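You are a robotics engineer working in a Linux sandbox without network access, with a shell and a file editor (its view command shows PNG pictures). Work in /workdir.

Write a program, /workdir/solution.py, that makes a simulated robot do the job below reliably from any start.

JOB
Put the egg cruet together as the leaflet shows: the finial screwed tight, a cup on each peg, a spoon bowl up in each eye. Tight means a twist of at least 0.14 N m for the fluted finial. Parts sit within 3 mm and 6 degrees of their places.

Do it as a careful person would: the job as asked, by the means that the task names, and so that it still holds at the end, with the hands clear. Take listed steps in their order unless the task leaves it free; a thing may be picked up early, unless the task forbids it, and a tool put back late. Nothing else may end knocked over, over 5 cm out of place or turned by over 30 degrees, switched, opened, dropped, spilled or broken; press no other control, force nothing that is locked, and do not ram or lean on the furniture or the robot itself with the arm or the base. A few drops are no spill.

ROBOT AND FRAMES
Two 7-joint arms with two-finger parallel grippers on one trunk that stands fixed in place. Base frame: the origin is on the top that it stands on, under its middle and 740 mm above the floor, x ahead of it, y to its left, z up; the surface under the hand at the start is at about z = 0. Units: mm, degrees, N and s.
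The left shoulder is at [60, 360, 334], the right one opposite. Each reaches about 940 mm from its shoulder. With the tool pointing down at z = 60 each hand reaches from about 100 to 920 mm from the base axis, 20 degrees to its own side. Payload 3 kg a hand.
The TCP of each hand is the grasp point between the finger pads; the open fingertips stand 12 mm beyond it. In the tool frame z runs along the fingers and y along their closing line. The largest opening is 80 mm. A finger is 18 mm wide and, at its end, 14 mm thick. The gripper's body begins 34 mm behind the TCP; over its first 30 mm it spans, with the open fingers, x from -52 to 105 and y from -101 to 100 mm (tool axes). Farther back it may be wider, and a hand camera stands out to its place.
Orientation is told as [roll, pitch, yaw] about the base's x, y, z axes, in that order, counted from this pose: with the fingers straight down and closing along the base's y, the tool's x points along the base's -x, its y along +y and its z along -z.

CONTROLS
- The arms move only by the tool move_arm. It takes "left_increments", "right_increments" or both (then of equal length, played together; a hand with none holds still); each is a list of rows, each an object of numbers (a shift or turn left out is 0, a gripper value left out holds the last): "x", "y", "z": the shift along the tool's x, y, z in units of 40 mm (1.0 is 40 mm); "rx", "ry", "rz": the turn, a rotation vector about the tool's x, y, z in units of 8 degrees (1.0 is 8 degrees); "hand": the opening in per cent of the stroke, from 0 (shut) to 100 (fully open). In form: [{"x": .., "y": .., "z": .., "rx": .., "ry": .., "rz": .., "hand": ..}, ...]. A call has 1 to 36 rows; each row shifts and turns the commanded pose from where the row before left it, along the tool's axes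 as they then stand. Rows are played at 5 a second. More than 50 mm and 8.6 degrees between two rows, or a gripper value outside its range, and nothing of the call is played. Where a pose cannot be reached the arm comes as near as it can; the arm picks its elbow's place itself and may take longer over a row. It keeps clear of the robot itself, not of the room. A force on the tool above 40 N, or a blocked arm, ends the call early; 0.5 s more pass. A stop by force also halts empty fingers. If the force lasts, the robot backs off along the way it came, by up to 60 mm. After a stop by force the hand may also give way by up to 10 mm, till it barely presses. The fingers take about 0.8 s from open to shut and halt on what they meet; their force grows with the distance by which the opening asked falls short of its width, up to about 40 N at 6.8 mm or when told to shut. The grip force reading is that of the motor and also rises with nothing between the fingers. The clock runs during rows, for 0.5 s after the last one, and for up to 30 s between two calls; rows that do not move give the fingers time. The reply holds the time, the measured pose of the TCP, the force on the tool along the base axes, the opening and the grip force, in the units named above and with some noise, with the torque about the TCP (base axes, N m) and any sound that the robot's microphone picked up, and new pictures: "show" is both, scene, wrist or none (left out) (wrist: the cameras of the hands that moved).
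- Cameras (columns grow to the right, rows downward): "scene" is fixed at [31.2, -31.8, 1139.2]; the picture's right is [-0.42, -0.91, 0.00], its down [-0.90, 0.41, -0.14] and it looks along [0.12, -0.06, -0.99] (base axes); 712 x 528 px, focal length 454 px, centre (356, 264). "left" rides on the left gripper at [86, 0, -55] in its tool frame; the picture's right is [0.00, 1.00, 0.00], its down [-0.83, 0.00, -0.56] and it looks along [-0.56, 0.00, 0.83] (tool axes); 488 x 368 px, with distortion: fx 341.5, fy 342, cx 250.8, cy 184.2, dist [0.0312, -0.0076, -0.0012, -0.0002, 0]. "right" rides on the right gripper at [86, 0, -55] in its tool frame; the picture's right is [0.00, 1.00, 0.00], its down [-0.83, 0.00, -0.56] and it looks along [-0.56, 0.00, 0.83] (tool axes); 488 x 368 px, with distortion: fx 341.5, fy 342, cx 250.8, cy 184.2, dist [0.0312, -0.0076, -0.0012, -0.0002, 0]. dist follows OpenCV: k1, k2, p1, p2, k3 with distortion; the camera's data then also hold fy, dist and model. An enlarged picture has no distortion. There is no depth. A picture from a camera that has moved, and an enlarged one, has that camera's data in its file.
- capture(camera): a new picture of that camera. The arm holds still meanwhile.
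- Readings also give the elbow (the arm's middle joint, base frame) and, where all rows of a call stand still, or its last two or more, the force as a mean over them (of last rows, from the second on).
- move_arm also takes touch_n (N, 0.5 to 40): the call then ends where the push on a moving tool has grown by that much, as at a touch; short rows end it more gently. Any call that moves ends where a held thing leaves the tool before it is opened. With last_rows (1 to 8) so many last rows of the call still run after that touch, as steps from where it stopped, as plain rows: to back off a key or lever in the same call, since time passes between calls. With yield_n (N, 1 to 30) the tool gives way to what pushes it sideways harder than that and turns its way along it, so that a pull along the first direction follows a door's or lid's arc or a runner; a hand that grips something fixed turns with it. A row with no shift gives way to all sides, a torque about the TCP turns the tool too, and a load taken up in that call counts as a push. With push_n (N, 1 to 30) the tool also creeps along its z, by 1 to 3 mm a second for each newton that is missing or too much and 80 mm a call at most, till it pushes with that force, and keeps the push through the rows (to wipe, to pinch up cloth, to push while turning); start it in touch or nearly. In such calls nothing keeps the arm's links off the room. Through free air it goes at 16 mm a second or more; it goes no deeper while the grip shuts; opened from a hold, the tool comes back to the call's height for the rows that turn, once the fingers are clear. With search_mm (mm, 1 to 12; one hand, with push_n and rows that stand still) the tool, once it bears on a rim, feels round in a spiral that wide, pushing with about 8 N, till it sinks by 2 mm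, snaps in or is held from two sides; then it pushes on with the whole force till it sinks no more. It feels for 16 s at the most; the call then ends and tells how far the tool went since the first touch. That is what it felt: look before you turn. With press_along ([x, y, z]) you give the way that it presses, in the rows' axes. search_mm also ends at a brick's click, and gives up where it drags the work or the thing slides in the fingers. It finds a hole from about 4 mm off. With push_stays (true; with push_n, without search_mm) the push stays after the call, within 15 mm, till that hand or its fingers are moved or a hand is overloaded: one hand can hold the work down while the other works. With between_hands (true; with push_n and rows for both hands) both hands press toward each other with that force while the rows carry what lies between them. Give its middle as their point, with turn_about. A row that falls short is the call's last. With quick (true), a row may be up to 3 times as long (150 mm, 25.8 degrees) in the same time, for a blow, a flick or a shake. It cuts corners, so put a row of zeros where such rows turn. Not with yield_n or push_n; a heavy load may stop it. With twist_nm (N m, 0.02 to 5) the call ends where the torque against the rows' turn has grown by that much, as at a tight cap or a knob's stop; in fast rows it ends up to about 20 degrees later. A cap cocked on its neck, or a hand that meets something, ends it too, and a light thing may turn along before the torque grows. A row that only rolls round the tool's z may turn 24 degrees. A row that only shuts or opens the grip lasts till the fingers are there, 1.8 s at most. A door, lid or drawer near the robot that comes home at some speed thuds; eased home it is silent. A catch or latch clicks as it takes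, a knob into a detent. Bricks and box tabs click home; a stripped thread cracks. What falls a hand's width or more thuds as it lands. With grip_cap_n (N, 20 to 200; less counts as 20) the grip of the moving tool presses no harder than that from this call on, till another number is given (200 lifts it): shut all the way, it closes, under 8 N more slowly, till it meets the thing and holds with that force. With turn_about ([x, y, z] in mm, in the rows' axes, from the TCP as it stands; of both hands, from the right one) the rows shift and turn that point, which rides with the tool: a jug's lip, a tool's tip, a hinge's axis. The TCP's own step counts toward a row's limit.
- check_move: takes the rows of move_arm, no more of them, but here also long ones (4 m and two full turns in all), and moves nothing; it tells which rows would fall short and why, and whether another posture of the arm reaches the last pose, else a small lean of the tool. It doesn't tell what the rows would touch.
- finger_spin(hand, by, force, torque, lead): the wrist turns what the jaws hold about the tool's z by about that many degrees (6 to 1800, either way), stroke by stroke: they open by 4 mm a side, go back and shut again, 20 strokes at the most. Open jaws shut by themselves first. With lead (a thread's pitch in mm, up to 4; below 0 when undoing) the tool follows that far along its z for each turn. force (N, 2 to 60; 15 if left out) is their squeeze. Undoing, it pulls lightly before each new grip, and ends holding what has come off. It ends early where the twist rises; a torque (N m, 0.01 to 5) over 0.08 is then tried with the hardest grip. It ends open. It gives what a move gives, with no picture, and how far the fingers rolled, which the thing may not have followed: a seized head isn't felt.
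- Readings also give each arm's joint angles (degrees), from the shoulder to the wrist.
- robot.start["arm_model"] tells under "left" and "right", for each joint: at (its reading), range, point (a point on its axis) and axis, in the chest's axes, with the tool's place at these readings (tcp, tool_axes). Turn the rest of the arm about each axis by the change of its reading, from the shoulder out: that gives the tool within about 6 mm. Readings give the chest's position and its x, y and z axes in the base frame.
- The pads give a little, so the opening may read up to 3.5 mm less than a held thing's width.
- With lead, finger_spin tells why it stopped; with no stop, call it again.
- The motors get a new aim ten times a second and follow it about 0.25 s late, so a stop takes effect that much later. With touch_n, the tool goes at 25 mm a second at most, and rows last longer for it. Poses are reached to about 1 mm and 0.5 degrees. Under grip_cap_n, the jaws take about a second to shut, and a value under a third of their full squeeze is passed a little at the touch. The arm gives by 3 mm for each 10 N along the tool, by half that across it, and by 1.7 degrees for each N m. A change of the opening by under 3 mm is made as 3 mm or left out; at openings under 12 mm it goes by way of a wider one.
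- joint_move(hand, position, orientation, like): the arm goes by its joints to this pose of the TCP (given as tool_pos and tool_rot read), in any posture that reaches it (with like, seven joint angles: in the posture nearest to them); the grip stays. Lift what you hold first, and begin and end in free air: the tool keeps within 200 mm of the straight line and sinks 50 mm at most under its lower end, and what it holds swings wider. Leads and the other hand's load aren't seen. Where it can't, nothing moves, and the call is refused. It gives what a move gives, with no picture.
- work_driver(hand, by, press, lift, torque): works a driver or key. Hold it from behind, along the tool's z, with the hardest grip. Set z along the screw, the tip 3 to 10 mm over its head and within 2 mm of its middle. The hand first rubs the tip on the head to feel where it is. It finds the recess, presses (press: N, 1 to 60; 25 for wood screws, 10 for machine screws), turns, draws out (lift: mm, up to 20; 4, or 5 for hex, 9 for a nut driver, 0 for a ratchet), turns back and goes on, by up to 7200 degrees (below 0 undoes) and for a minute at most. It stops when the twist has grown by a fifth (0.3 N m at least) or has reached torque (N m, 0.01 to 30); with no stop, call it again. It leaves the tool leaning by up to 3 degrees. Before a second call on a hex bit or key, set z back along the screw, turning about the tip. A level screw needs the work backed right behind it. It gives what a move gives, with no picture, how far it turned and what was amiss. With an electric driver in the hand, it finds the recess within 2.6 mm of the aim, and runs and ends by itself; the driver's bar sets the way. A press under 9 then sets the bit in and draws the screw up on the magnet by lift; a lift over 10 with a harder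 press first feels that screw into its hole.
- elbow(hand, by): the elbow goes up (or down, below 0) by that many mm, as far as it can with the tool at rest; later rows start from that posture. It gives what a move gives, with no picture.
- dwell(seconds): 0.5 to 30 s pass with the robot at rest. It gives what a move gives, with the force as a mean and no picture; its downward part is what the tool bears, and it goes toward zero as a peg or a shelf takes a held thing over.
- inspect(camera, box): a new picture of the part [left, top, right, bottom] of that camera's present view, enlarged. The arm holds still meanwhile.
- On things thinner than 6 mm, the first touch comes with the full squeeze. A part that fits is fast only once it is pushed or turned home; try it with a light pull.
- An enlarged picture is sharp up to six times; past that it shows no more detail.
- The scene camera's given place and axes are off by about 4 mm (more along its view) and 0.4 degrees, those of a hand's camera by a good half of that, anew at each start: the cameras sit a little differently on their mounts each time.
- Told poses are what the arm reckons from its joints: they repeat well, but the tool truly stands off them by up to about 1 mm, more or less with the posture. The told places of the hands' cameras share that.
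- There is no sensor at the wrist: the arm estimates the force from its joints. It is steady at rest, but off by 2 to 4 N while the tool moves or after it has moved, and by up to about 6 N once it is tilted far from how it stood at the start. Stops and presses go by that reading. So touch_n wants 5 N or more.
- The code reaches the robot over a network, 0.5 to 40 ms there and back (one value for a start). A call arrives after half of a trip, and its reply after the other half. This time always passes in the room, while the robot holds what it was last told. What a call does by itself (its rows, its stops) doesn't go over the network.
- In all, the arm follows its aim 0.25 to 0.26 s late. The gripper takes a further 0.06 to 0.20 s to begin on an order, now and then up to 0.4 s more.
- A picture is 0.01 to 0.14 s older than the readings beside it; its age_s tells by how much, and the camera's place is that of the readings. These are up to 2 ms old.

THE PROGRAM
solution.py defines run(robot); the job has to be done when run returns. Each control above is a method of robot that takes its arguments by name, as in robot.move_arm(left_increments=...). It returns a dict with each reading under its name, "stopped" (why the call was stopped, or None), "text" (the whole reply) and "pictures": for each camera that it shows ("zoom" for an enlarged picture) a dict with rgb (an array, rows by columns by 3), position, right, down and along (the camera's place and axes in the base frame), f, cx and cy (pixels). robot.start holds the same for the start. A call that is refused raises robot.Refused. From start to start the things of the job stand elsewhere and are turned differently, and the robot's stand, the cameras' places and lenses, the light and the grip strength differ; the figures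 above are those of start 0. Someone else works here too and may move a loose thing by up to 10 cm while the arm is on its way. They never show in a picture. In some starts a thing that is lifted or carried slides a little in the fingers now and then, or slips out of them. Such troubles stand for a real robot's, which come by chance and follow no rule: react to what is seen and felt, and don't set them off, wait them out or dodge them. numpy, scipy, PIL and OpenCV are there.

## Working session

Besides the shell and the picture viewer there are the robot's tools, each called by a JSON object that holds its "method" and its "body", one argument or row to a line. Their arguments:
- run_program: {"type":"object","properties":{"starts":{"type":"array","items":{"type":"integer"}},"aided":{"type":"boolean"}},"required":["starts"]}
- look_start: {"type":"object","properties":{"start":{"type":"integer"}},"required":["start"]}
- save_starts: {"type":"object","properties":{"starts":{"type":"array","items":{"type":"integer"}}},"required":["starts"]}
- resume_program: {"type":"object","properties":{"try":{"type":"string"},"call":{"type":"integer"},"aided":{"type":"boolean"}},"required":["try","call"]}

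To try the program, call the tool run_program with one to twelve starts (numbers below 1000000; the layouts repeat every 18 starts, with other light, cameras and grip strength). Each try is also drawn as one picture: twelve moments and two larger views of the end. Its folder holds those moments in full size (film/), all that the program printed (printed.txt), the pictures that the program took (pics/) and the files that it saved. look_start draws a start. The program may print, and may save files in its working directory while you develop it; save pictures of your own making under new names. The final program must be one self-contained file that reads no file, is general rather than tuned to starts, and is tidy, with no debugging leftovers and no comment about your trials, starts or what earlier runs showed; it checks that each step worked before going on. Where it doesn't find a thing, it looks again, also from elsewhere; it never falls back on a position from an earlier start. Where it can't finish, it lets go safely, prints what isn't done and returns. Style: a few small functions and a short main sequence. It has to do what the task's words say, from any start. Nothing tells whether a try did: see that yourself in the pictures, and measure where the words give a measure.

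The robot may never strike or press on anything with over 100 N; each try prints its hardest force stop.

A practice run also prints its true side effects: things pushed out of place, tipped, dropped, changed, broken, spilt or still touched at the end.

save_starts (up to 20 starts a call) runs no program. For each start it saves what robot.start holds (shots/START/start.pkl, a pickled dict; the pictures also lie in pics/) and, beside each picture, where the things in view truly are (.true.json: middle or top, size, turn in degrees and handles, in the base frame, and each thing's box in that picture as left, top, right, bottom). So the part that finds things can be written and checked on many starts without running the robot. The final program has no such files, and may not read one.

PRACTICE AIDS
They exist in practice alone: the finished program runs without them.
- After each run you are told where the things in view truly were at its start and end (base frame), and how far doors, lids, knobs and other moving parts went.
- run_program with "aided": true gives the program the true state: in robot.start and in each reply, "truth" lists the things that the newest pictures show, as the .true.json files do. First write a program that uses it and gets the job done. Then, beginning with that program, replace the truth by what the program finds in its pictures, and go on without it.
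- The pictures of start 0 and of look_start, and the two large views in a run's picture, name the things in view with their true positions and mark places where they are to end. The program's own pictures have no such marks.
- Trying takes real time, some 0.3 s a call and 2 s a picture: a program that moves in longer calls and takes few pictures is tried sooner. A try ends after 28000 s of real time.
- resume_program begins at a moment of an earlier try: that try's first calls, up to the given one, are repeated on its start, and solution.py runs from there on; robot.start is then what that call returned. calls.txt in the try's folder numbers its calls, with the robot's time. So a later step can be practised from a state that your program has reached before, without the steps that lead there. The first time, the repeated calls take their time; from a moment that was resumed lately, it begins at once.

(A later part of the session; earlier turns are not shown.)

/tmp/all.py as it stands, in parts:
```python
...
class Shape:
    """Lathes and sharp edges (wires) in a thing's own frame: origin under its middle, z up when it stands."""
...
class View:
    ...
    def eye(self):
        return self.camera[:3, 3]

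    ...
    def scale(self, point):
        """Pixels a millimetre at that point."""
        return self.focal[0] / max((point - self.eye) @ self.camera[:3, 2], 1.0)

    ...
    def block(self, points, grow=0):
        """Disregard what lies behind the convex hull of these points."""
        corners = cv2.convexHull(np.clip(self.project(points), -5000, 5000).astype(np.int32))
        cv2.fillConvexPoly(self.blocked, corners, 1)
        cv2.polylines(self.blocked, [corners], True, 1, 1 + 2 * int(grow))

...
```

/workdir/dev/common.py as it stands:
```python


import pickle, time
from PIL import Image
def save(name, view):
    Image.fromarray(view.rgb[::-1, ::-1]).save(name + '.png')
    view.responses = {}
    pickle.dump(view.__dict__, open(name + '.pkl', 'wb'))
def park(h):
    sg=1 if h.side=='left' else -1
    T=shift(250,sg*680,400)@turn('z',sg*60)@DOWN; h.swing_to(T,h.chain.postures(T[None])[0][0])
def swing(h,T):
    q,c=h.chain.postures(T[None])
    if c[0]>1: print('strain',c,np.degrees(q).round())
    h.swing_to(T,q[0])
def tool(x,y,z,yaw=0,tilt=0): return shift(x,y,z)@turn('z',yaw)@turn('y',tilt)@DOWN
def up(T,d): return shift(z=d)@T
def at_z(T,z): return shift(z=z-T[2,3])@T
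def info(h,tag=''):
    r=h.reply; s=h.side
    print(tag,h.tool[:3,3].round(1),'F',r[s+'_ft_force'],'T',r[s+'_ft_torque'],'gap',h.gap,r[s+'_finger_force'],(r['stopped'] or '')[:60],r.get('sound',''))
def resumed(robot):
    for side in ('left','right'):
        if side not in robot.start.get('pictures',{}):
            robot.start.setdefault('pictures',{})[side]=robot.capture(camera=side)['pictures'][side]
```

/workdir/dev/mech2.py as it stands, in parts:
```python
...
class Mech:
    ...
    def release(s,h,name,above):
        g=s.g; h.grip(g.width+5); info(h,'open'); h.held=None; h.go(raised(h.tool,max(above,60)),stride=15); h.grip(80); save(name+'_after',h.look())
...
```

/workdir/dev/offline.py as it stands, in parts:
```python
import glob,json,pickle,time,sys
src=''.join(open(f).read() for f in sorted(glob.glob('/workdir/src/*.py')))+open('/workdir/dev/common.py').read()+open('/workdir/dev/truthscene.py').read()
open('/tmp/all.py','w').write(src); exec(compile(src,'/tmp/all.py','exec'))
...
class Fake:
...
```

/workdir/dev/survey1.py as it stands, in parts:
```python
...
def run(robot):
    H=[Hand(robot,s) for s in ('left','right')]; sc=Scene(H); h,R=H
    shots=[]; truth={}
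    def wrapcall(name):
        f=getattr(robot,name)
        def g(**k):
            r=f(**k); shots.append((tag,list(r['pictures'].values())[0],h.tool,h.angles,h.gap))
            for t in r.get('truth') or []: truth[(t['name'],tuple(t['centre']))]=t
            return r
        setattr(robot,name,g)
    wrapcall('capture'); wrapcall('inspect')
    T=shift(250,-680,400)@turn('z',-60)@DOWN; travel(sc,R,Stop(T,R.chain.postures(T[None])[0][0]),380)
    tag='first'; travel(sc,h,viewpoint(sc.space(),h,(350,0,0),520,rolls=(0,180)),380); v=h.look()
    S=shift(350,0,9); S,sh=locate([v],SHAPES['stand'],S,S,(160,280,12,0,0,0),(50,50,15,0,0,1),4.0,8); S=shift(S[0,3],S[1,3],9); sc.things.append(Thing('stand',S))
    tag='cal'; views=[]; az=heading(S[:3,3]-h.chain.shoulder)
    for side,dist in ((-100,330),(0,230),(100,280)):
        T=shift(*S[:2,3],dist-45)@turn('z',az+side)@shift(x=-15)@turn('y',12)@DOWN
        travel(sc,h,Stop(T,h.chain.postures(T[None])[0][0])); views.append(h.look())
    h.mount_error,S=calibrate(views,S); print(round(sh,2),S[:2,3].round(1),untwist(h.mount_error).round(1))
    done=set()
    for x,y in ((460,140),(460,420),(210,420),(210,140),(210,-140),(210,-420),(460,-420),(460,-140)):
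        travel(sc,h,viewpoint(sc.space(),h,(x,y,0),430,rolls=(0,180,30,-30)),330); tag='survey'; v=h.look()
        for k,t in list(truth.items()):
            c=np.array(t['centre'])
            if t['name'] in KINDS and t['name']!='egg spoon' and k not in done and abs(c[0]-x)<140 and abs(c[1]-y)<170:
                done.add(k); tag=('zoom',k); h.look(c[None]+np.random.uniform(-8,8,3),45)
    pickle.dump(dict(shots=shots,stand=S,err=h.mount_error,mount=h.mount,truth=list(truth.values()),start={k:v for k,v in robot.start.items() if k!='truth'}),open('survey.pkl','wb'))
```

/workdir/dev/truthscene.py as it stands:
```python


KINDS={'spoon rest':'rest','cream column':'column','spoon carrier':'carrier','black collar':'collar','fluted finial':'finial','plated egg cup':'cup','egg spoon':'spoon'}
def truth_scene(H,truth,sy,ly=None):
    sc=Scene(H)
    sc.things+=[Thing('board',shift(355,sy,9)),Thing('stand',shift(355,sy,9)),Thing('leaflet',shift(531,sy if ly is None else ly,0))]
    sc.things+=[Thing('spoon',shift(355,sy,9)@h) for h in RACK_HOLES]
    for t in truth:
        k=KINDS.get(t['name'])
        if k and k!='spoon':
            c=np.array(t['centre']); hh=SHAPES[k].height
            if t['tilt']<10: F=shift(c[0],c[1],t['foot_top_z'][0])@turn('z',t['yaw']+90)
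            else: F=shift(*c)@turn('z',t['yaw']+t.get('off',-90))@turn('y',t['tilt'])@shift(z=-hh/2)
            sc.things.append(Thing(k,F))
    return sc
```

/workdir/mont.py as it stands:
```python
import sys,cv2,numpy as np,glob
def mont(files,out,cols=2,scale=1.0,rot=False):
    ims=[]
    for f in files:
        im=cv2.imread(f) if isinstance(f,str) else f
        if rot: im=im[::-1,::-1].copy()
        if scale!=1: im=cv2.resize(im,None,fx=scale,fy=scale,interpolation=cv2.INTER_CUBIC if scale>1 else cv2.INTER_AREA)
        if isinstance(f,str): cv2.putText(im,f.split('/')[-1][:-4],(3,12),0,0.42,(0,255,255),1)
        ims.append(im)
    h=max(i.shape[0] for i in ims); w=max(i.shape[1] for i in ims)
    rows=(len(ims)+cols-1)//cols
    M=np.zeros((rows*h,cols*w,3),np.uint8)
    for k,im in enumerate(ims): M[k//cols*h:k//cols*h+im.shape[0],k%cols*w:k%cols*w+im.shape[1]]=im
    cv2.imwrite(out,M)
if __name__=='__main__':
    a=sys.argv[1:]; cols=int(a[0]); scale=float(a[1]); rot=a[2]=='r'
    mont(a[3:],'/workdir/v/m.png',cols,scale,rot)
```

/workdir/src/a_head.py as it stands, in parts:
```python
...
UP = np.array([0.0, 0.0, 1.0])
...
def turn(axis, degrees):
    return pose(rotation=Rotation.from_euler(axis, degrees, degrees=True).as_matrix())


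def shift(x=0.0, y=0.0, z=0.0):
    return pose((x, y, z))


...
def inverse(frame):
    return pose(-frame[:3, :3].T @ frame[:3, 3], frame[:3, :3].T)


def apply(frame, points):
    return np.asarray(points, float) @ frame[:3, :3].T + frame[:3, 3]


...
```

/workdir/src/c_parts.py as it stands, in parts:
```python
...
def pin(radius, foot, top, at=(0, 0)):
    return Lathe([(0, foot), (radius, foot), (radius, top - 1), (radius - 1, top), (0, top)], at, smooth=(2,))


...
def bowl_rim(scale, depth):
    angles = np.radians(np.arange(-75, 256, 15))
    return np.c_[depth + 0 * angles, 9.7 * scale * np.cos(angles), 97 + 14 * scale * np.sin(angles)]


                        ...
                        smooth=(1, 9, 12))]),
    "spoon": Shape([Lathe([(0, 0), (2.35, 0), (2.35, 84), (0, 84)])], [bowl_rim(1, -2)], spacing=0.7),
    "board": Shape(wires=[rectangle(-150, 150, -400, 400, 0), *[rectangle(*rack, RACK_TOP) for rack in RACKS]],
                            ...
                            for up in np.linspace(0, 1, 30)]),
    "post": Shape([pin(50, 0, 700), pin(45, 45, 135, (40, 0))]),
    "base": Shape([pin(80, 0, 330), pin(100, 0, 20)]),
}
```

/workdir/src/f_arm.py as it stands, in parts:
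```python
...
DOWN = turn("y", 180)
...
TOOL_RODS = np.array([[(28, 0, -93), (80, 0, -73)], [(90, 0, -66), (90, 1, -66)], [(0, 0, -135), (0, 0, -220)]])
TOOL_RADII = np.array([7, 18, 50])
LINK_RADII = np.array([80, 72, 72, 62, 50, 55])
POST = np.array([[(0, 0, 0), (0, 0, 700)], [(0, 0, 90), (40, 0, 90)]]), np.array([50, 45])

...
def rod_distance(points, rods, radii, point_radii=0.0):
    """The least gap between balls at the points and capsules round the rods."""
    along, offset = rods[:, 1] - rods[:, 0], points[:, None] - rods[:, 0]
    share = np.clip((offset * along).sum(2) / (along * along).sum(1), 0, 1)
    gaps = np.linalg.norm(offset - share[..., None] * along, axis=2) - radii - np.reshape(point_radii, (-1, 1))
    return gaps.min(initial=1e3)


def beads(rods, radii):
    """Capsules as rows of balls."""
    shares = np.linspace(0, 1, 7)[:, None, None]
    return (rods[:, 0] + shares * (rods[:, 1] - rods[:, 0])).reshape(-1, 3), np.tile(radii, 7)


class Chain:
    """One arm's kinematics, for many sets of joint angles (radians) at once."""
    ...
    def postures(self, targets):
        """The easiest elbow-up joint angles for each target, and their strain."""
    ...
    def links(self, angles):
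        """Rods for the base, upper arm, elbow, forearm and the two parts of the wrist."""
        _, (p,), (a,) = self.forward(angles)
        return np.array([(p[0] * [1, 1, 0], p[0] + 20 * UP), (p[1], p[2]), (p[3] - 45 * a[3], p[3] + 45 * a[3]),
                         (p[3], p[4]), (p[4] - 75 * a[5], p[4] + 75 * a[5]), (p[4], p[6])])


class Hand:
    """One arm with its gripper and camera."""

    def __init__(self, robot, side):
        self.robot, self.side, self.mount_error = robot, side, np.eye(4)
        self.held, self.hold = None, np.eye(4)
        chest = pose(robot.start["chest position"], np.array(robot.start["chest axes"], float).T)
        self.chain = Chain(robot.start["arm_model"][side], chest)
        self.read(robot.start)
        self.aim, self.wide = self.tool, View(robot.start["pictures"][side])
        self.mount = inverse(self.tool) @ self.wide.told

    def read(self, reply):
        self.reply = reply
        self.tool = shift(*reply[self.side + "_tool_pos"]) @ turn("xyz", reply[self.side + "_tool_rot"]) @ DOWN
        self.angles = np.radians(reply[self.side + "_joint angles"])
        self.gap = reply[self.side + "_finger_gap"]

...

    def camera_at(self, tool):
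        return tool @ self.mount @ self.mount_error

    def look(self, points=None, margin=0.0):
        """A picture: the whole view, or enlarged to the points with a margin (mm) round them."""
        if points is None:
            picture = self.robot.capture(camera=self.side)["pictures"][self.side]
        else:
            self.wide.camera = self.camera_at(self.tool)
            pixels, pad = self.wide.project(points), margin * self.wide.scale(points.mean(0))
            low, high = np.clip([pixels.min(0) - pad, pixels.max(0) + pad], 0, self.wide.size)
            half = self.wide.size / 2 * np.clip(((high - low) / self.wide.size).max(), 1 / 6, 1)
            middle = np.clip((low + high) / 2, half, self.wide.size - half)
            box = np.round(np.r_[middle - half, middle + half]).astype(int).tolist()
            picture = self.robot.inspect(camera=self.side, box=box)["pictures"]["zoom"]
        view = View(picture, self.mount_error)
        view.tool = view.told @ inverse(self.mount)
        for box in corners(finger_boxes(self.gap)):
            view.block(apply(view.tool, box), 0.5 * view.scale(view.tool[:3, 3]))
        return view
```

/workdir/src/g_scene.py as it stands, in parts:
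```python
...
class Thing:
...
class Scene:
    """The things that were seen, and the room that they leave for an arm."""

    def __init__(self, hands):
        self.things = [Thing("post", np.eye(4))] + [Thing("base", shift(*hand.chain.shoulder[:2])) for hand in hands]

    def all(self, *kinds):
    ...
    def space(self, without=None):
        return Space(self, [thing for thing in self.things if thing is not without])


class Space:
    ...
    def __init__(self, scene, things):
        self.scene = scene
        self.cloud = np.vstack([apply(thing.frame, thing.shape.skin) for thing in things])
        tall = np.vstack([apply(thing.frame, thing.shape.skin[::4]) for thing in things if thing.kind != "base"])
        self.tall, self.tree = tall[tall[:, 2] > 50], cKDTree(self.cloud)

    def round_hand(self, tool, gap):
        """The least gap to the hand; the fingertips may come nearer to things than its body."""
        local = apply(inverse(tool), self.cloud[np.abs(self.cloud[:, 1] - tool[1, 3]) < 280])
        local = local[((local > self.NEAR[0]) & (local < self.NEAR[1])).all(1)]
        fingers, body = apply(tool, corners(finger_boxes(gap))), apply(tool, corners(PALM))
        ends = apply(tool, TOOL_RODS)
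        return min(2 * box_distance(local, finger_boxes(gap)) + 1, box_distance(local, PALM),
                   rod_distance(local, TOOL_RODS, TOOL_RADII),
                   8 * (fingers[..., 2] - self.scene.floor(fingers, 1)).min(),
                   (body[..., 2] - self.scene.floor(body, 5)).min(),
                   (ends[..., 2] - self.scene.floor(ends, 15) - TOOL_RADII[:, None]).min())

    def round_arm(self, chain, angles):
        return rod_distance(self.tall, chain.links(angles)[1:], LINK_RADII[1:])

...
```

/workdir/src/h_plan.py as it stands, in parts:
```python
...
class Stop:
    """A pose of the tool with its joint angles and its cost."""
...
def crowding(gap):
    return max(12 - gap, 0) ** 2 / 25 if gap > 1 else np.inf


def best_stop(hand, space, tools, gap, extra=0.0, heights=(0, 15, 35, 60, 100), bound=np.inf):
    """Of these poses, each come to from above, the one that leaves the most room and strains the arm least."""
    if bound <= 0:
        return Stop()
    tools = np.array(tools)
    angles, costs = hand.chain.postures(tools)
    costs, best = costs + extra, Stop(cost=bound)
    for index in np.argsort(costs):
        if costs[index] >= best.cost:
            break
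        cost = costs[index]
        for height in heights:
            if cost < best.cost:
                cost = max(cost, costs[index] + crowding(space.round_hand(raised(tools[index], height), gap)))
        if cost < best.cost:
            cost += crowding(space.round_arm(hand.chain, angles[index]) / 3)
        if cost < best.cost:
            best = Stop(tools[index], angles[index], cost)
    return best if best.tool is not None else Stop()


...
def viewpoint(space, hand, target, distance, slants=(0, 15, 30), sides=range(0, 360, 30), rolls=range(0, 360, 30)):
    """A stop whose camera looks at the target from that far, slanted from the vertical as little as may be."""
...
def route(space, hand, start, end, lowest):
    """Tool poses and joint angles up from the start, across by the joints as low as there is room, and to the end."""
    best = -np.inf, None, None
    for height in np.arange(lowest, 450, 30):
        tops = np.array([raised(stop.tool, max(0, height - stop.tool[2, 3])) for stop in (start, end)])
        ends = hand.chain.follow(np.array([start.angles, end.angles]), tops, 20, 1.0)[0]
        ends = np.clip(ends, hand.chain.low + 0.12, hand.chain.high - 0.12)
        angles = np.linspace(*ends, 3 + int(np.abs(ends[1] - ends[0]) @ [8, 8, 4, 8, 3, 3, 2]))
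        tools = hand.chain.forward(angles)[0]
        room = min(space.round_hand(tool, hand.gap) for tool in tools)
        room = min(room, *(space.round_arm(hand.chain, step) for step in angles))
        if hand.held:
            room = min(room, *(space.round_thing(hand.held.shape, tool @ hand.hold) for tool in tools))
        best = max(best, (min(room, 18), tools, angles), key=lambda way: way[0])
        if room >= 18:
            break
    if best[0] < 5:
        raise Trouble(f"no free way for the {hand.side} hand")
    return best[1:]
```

{"method": "resume_program", "body": {
  "try": "016_start11",
  "call": 251,
  "aided": true
}}

```text
start 11: the program ran to its end; ended at 761 s after 73 calls; force stops 0; side effects: none; picture: runs/020_start11/film.png
truly, at the start (base frame, mm): spoon rest middle [450.0, 140.0, 24.0], turned -90.0 degrees; cream column middle [327.0, 188.0, 29.0], turned -159.0 degrees; spoon carrier middle [450.0, -180.0, 17.0], turned -90.0 degrees; black collar middle [268.0, 375.0, 16.0], turned -136.0 degrees; plated egg cup middle [219.0, 159.0, 36.0], turned 39.0 degrees; plated egg cup middle [136.0, 104.0, 27.0], turned 3.0 degrees; plated egg cup middle [357.0, 295.0, 36.0], turned -148.0 degrees; plated egg cup middle [549.0, 306.0, 19.0], turned 91.0 degrees; egg spoon middle [314.0, -266.0, 65.0], turned -90.0 degrees; plated egg cup middle [440.0, 235.0, 36.0], turned -90.0 degrees; plated egg cup middle [459.0, 336.0, 36.0], turned 172.0 degrees; fluted finial middle [355.0, -180.0, 29.0], turned -90.0 degrees; cruet leaflet middle [627.0, -32.0, 133.0], turned -89.0 degrees; cruet stand middle [355.0, -20.0, 73.0], turned -90.0 degrees; cruet board middle [355.0, -20.0, 22.0], turned -90.0 degrees
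truly, at the end (base frame, mm): spoon rest middle [355.0, -21.0, 40.0], turned -120.0 degrees; cream column middle [354.0, -20.0, 75.0], turned 149.0 degrees; spoon carrier middle [354.0, -20.0, 103.0], turned 152.0 degrees; plated egg cup middle [420.0, 18.0, 52.0], turned 44.0 degrees; egg spoon middle [317.0, -136.0, 26.0], turned -8.0 degrees; plated egg cup middle [136.0, 104.0, 27.0], turned 3.0 degrees; egg spoon middle [370.0, -45.0, 101.0], turned 30.0 degrees; plated egg cup middle [357.0, 295.0, 36.0], turned -149.0 degrees; egg spoon middle [384.0, -19.0, 101.0], turned 94.0 degrees; plated egg cup middle [549.0, 306.0, 19.0], turned 91.0 degrees; egg spoon middle [325.0, -21.0, 101.0], turned -90.0 degrees; plated egg cup middle [421.0, -57.0, 52.0], turned 46.0 degrees; egg spoon middle [368.0, 6.0, 101.0], turned 150.0 degrees; plated egg cup middle [459.0, 336.0, 36.0], turned 172.0 degrees; egg spoon middle [339.0, 5.0, 101.0], turned -150.0 degrees; fluted finial middle [355.0, -20.0, 146.0], turned 16.0 degrees
== spoon right [ 256. -265.  109.] yaw 0 tilt 38 c 2.24 -> [341. -44. 174.] yaw 59 tilt 37 c 0.00
at [ 255.3 -264.6  109.3] F [0.0, -2.6, -3.2] T [0.2, 0.34, -0.11] gap 31.0 0.0  
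gripped [ 256.3 -265.6  109.3] F [0.0, -2.6, -4.1] T [0.12, 0.4, 0.03] gap 18.2 21.8  
above [341.3 -44.5 224.1] F [0.1, -2.2, -3.6] T [-0.04, 0.26, 0.19] gap 18.1 20.5  
down (seat 173.9) [340.8 -43.9 174.3] F [1.3, -2.3, -4.3] T [-0.09, 0.27, -0.03] gap 18.1 20.1  
open [341.  -43.9 174.4] F [-0.6, -1.4, -3.8] T [-0.18, 0.22, 0.07] gap 23.9 0.1  
spoon [([325.0, -23.0, 101.0], -91.0, 4), ([366.0, 8.0, 100.0], 150.0, 5), ([337.0, 4.0, 101.0], -150.0, 4)]
== spoon right [ 256. -315.  109.] yaw 0 tilt 45 c 1.60 -> [369. -44. 174.] yaw 120 tilt 45 c 0.17
at [ 256.3 -315.1  109. ] F [2.1, -3.7, -1.3] T [0.21, 0.12, -0.3] gap 31.2 0.1  
gripped [ 256.3 -315.1  109. ] F [2.0, -3.7, -1.2] T [0.21, 0.13, -0.3] gap 18.2 21.3  
above [369.  -43.6 223.4] F [1.2, -1.0, -1.6] T [-0.08, 0.09, 0.09] gap 18.2 20.9  
down (seat 173.6) [368.7 -43.9 174.2] F [-0.1, -2.2, -2.9] T [0.01, -0.07, 0.25] gap 18.2 21.5  
open [368.7 -43.8 174.3] F [-0.7, -2.3, -2.1] T [0.0, -0.1, 0.46] gap 24.1 0.0  
spoon [([370.0, -46.0, 101.0], 30.0, 1), ([325.0, -21.0, 101.0], -90.0, 2), ([368.0, 6.0, 101.0], 150.0, 3), ([339.0, 5.0, 101.0], -150.0, 2)]
== spoon right [ 256. -365.  109.] yaw 0 tilt 52 c 0.86 -> [382. -20. 173.] yaw 180 tilt 52 c 1.50
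at [ 255.8 -364.7  109.3] F [0.8, -4.0, -2.8] T [0.46, 0.43, -0.17] gap 31.0 0.0  
gripped [ 256.8 -365.1  108.3] F [1.6, -4.2, -2.4] T [0.37, 0.44, -0.2] gap 18.2 21.6  
above [381.9 -20.3 223.2] F [0.3, 2.6, -2.3] T [-0.03, -0.1, -0.18] gap 18.2 21.1  
down (seat 173.3) [382.1 -20.3 173. ] F [-0.4, 1.6, -2.2] T [-0.06, -0.29, 0.02] gap 18.2 21.3  
open [382.1 -20.3 173.1] F [-0.4, 1.7, -2.1] T [-0.05, -0.29, 0.01] gap 24.1 0.0  
spoon [([370.0, -45.0, 101.0], 30.0, 0), ([384.0, -19.0, 101.0], 94.0, 2), ([325.0, -21.0, 101.0], -90.0, 2), ([368.0, 6.0, 101.0], 150.0, 3), ([339.0, 5.0, 101.0], -150.0, 2)]
```

```bash
cd /workdir/runs/020_start11; python3 ../../mont.py 3 1 n spoon0_above.png spoon0_in.png spoon0_after.png spoon1_above.png spoon1_in.png spoon1_after.png spoon2_above.png spoon2_in.png spoon2_after.png
```

```text
(no output)
```

View /workdir/v/m.png

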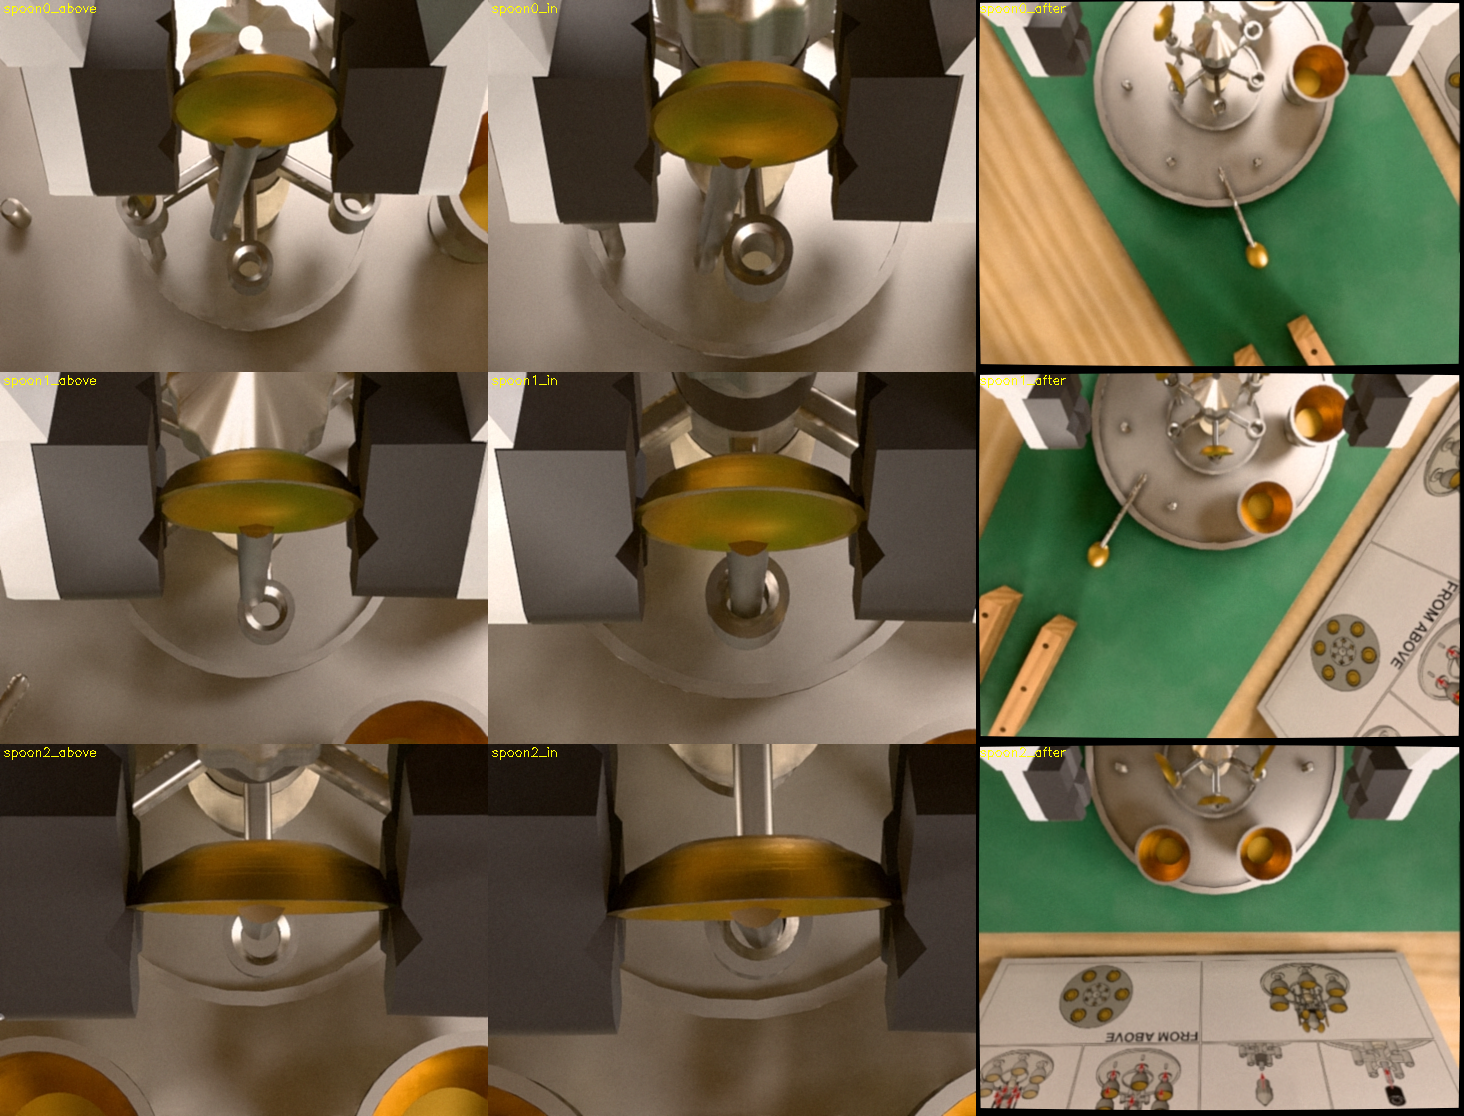

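```bash
cd /workdir
python3 - <<'EOF'
s=open('src/c_parts.py').read()
s=s.replace('''    "post": Shape([pin(50, 0, 700), pin(45, 45, 135, (40, 0))]),
    "base": Shape([pin(80, 0, 330), pin(100, 0, 20)]),
''','')
s=s.replace("bowl_rim(1, -2)","bowl_rim(1, -1.1)")
open('src/c_parts.py','w').write(s)
s=open('src/f_arm.py').read()
s=s.replace("LINK_RADII = np.array([80, 72, 72, 62, 50, 55])","LINK_RADII = np.array([80, 65, 72, 72, 62, 50, 55])")
s=s.replace('''        """Rods for the base, upper arm, elbow, forearm and the two parts of the wrist."""''','''        """Rods for the base, shoulder, upper arm, elbow, forearm and the two parts of the wrist."""''')
s=s.replace('''(p[0] * [1, 1, 0], p[0] + 20 * UP), (p[1], p[2]), (p[3] - 45 * a[3], p[3] + 45 * a[3]),
                         (p[3], p[4]), (p[4] - 75 * a[5], p[4] + 75 * a[5]), (p[4], p[6])])''','''(p[0] * [1, 1, 0], p[0]), (p[1] - 65 * a[1], p[1] + 65 * a[1]), (p[1], p[2]),
                         (p[3] - 45 * a[3], p[3] + 45 * a[3]), (p[3], p[4]), (p[4] - 75 * a[5], p[4] + 75 * a[5]),
                         (p[4], p[6])])''')
s=s.replace("POST = np.array([[(0, 0, 0), (0, 0, 700)], [(0, 0, 90), (40, 0, 90)]]), np.array([50, 45])","POST_RODS, POST_RADII = np.array([[(0, 0, 0), (0, 0, 700)], [(0, 0, 90), (40, 0, 90)]]), np.array([50, 45])\nPALM_RODS, PALM_RADII = np.array([[(0, -82, -56), (0, 80, -56)], [(0, -80, -125), (0, 60, -125)]]), np.array([24, 35])")
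s=s.replace('''    def camera_at(self, tool):''','''    def body(self):
        """Rods and radii for the whole arm and hand as they stand."""
        rods = [self.chain.links(self.angles), apply(self.tool, TOOL_RODS), apply(self.tool, PALM_RODS)]
        return np.vstack(rods), np.r_[LINK_RADII, TOOL_RADII, PALM_RADII]

    def camera_at(self, tool):''')
s=s.replace("view.block(apply(view.tool, box), 0.5 * view.scale(view.tool[:3, 3]))","view.block(apply(view.tool, box), 0.7 * view.scale(view.tool[:3, 3]))")
open('src/f_arm.py','w').write(s)
s=open('src/g_scene.py').read()
s=s.replace('''        self.things = [Thing("post", np.eye(4))] + [Thing("base", shift(*hand.chain.shoulder[:2])) for hand in hands]
''','''        self.things = []
''').replace("def __init__(self, hands):","def __init__(self):")
a=s.index("        self.cloud = np.vstack"); b=s.index("    def round_hand")
s=s[:a]+'''        self.cloud = np.vstack([-1e3 * UP] + [apply(thing.frame, thing.shape.skin) for thing in things])
        self.tall, self.tree = self.cloud[self.cloud[:, 2] > 50][::3], cKDTree(self.cloud)

'''+s[b:]
s=s.replace("chain.links(angles)[1:], LINK_RADII[1:])","chain.links(angles)[2:], LINK_RADII[2:])")
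open('src/g_scene.py','w').write(s)
s=open('src/f_arm.py').read()
s=s.replace('''class Hand:
    """One arm with its gripper and camera."""

    def __init__(self, robot, side):
        self.robot, self.side, self.mount_error = robot, side, np.eye(4)
''','''class Hand:
    """One arm with its gripper and camera."""

    def __init__(self, robot, side):
        self.robot, self.side, self.mount_error, self.refused = robot, side, np.eye(4), []
''')
s=s.replace('''        self.mount = inverse(self.tool) @ self.wide.told
''','''        self.mount = inverse(self.tool) @ self.wide.told
        outward = np.sign(self.chain.shoulder[1])
        self.parking = shift(480, 600 * outward, 520) @ turn("z", 30 * outward) @ DOWN
        other = Chain(robot.start["arm_model"]["left" if side == "right" else "right"], chest)
        parked = other.postures((shift(480, -600 * outward, 520) @ turn("z", -30 * outward) @ DOWN)[None])[0][0]
        self.others = np.vstack([POST_RODS, other.links(parked)]), np.r_[POST_RADII, LINK_RADII]
''')
s=s.replace('''    def camera_at(self, tool):''','''    def round_robot(self, tool, angles):
        """The least gap to the post, to its own base and to the other arm when that is parked."""
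        links = self.chain.links(angles)
        arm, arm_radii = beads(links[3:], LINK_RADII[3:])
        hand, hand_radii = beads(apply(tool, np.vstack([TOOL_RODS, PALM_RODS])), np.r_[TOOL_RADII, PALM_RADII])
        return min(rod_distance(arm, *self.others, arm_radii), rod_distance(hand, *self.others, hand_radii),
                   rod_distance(hand, links[:3], LINK_RADII[:3], hand_radii))

    def camera_at(self, tool):''')
open('src/f_arm.py','w').write(s)
s=open('src/h_plan.py').read()
s=s.replace('''            cost += crowding(space.round_arm(hand.chain, angles[index]) / 3)
''','''            cost += crowding(space.round_arm(hand.chain, angles[index]) / 3)
            cost += 2 * crowding(hand.round_robot(tools[index], angles[index]) / 4)
''')
s=s.replace('''    costs, best = costs + extra, Stop(cost=bound)
''','''    costs, best = costs + extra, Stop(cost=bound)
    for refused in hand.refused:
        costs += 8 * np.exp(-np.square((tools - refused)[:, :3] @ [0, 0, -200, 1] / 60).sum(1))
        costs[np.abs(tools - refused).max((1, 2)) < 0.1] = np.inf
''')
s=s.replace('''        if hand.held:
            room = min(room, *(space.round_thing''','''        room = min(room, *(hand.round_robot(*step) for step in zip(tools[1:-1], angles[1:-1])))
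        if hand.held:
            room = min(room, *(space.round_thing''')
open('src/h_plan.py','w').write(s)
for f in('dev/truthscene.py','dev/survey1.py'):
    s=open(f).read().replace("Scene(H)","Scene()").replace("T=shift(250,-680,400)@turn('z',-60)@DOWN;","T=R.parking;"); open(f,'w').write(s)
EOF
cat > /tmp/t6.py <<'EOF'
exec(open('/workdir/dev/offline.py').read())
rb=Fake(0); H=[Hand(rb,s) for s in('left','right')]; h=H[0]; sc=Scene()
for x,y in ((460,140),(460,420),(210,420),(210,140),(210,-140),(210,-420),(460,-420),(460,-140)):
    st=viewpoint(sc.space(),h,(x,y,0),430,rolls=(0,180,30,-30)); print(x,y,st.tool[:3,3].round(),h.camera_at(st.tool)[:3,3].round(),np.degrees(st.angles).round(),round(st.cost,2),round(h.round_robot(st.tool,st.angles)))
EOF
python3 /tmp/t6.py; ./build.sh dev/common.py dev/truthscene.py dev/survey1.py
```

```text
460 140 [500. 139. 337.] [460. 140. 430.] [ 21.  10.   0. 103.  12.  99.  20.] 0.03 196
460 420 [500. 419. 337.] [460. 420. 430.] [ -6.   4.  -0. 111.  -3.  99.  -6.] 0.02 245
210 420 [250. 419. 337.] [210. 420. 430.] [-10. -41.  -0. 154.  -6. 102. -10.] 0.42 98
210 140 [250. 139. 337.] [210. 140. 430.] [ 36. -29.  -0. 146.  19.  92.  31.] 0.05 163
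210 -140 [ 250. -141.  337.] [ 210. -140.  430.] [ 59.   8.   0. 109.  29.  84.  51.] 0.1 123
210 -420 [ 250. -333.  325.] [ 210. -309.  415.] [66. 33.  0. 76. 38. 77. 50.] 1.16 47
460 -420 [ 464. -343.  330.] [ 516. -324.  415.] [  63.   39.   -0.   70.  -24.   50. -101.] 1.05 52
460 -140 [ 420. -139.  337.] [ 460. -140.  430.] [ 60.   5.  -0. 118. -42.  47. -94.] 0.16 121
```

```bash
cd /workdir && ls -la . src dev && wc -l src/*.py dev/*.py
```

```text
.:
total 120
drwxr-xr-x 10 agent agent  4096 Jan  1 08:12 .
drwxr-xr-x 22 root  root   4096 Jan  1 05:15 ..
drwxr-xr-x  2 agent agent  4096 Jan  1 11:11 __pycache__
-rwxr-xr-x  1 agent agent   150 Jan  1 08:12 build.sh
drwxr-xr-x  2 agent agent  4096 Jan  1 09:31 dev
-rw-r--r--  1 agent agent  2380 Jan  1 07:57 kin.py
-rw-r--r--  1 agent agent  2905 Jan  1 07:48 lib0.py
-rw-r--r--  1 agent agent   856 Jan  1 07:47 mont.py
drwxr-xr-x  2 agent agent  4096 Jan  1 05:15 pics
-rw-r--r--  1 agent agent  1302 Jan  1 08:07 rect.py
drwxr-xr-x 23 agent agent  4096 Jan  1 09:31 runs
-rw-r--r--  1 agent agent  6410 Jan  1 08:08 shapefit.py
drwxr-xr-x 20 agent agent  4096 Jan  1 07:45 shots
-rw-r--r--  1 agent agent 46230 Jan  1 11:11 solution.py
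drwxr-xr-x  2 agent agent  4096 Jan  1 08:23 src
drwxr-xr-x  3 agent agent  4096 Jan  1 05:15 start0
drwxr-xr-x  2 agent agent  4096 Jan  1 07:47 v

dev:
total 48
drwxr-xr-x  2 agent agent 4096 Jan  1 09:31 .
drwxr-xr-x 10 agent agent 4096 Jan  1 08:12 ..
-rw-r--r--  1 agent agent 1052 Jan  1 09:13 common.py
-rw-r--r--  1 agent agent 1676 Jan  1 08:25 lay.py
-rw-r--r--  1 agent agent  207 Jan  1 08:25 layout.py
-rw-r--r--  1 agent agent 1026 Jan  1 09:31 m3.py
-rw-r--r--  1 agent agent 1334 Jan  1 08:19 mech1.py
-rw-r--r--  1 agent agent 2733 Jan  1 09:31 mech2.py
-rw-r--r--  1 agent agent  704 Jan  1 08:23 offline.py
-rw-r--r--  1 agent agent 2297 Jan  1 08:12 survey0.py
-rw-r--r--  1 agent agent 2134 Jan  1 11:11 survey1.py
-rw-r--r--  1 agent agent  810 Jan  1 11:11 truthscene.py

src:
total 68
drwxr-xr-x  2 agent agent  4096 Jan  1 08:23 .
drwxr-xr-x 10 agent agent  4096 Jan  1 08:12 ..
-rw-r--r--  1 agent agent  2021 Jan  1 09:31 a_head.py
-rw-r--r--  1 agent agent  4200 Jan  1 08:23 b_shape.py
-rw-r--r--  1 agent agent  3168 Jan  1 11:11 c_parts.py
-rw-r--r--  1 agent agent  5571 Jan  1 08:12 d_view.py
-rw-r--r--  1 agent agent  5108 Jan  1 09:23 e_fit.py
-rw-r--r--  1 agent agent 12519 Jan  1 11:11 f_arm.py
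-rw-r--r--  1 agent agent  2593 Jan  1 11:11 g_scene.py
-rw-r--r--  1 agent agent  7054 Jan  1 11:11 h_plan.py
   78 src/a_head.py
   80 src/b_shape.py
   55 src/c_parts.py
   96 src/d_view.py
   87 src/e_fit.py
  217 src/f_arm.py
   62 src/g_scene.py
  136 src/h_plan.py
   25 dev/common.py
    2 dev/lay.py
    2 dev/layout.py
   13 dev/m3.py
   22 dev/mech1.py
   44 dev/mech2.py
   12 dev/offline.py
   38 dev/survey0.py
   34 dev/survey1.py
   15 dev/truthscene.py
 1018 total
```

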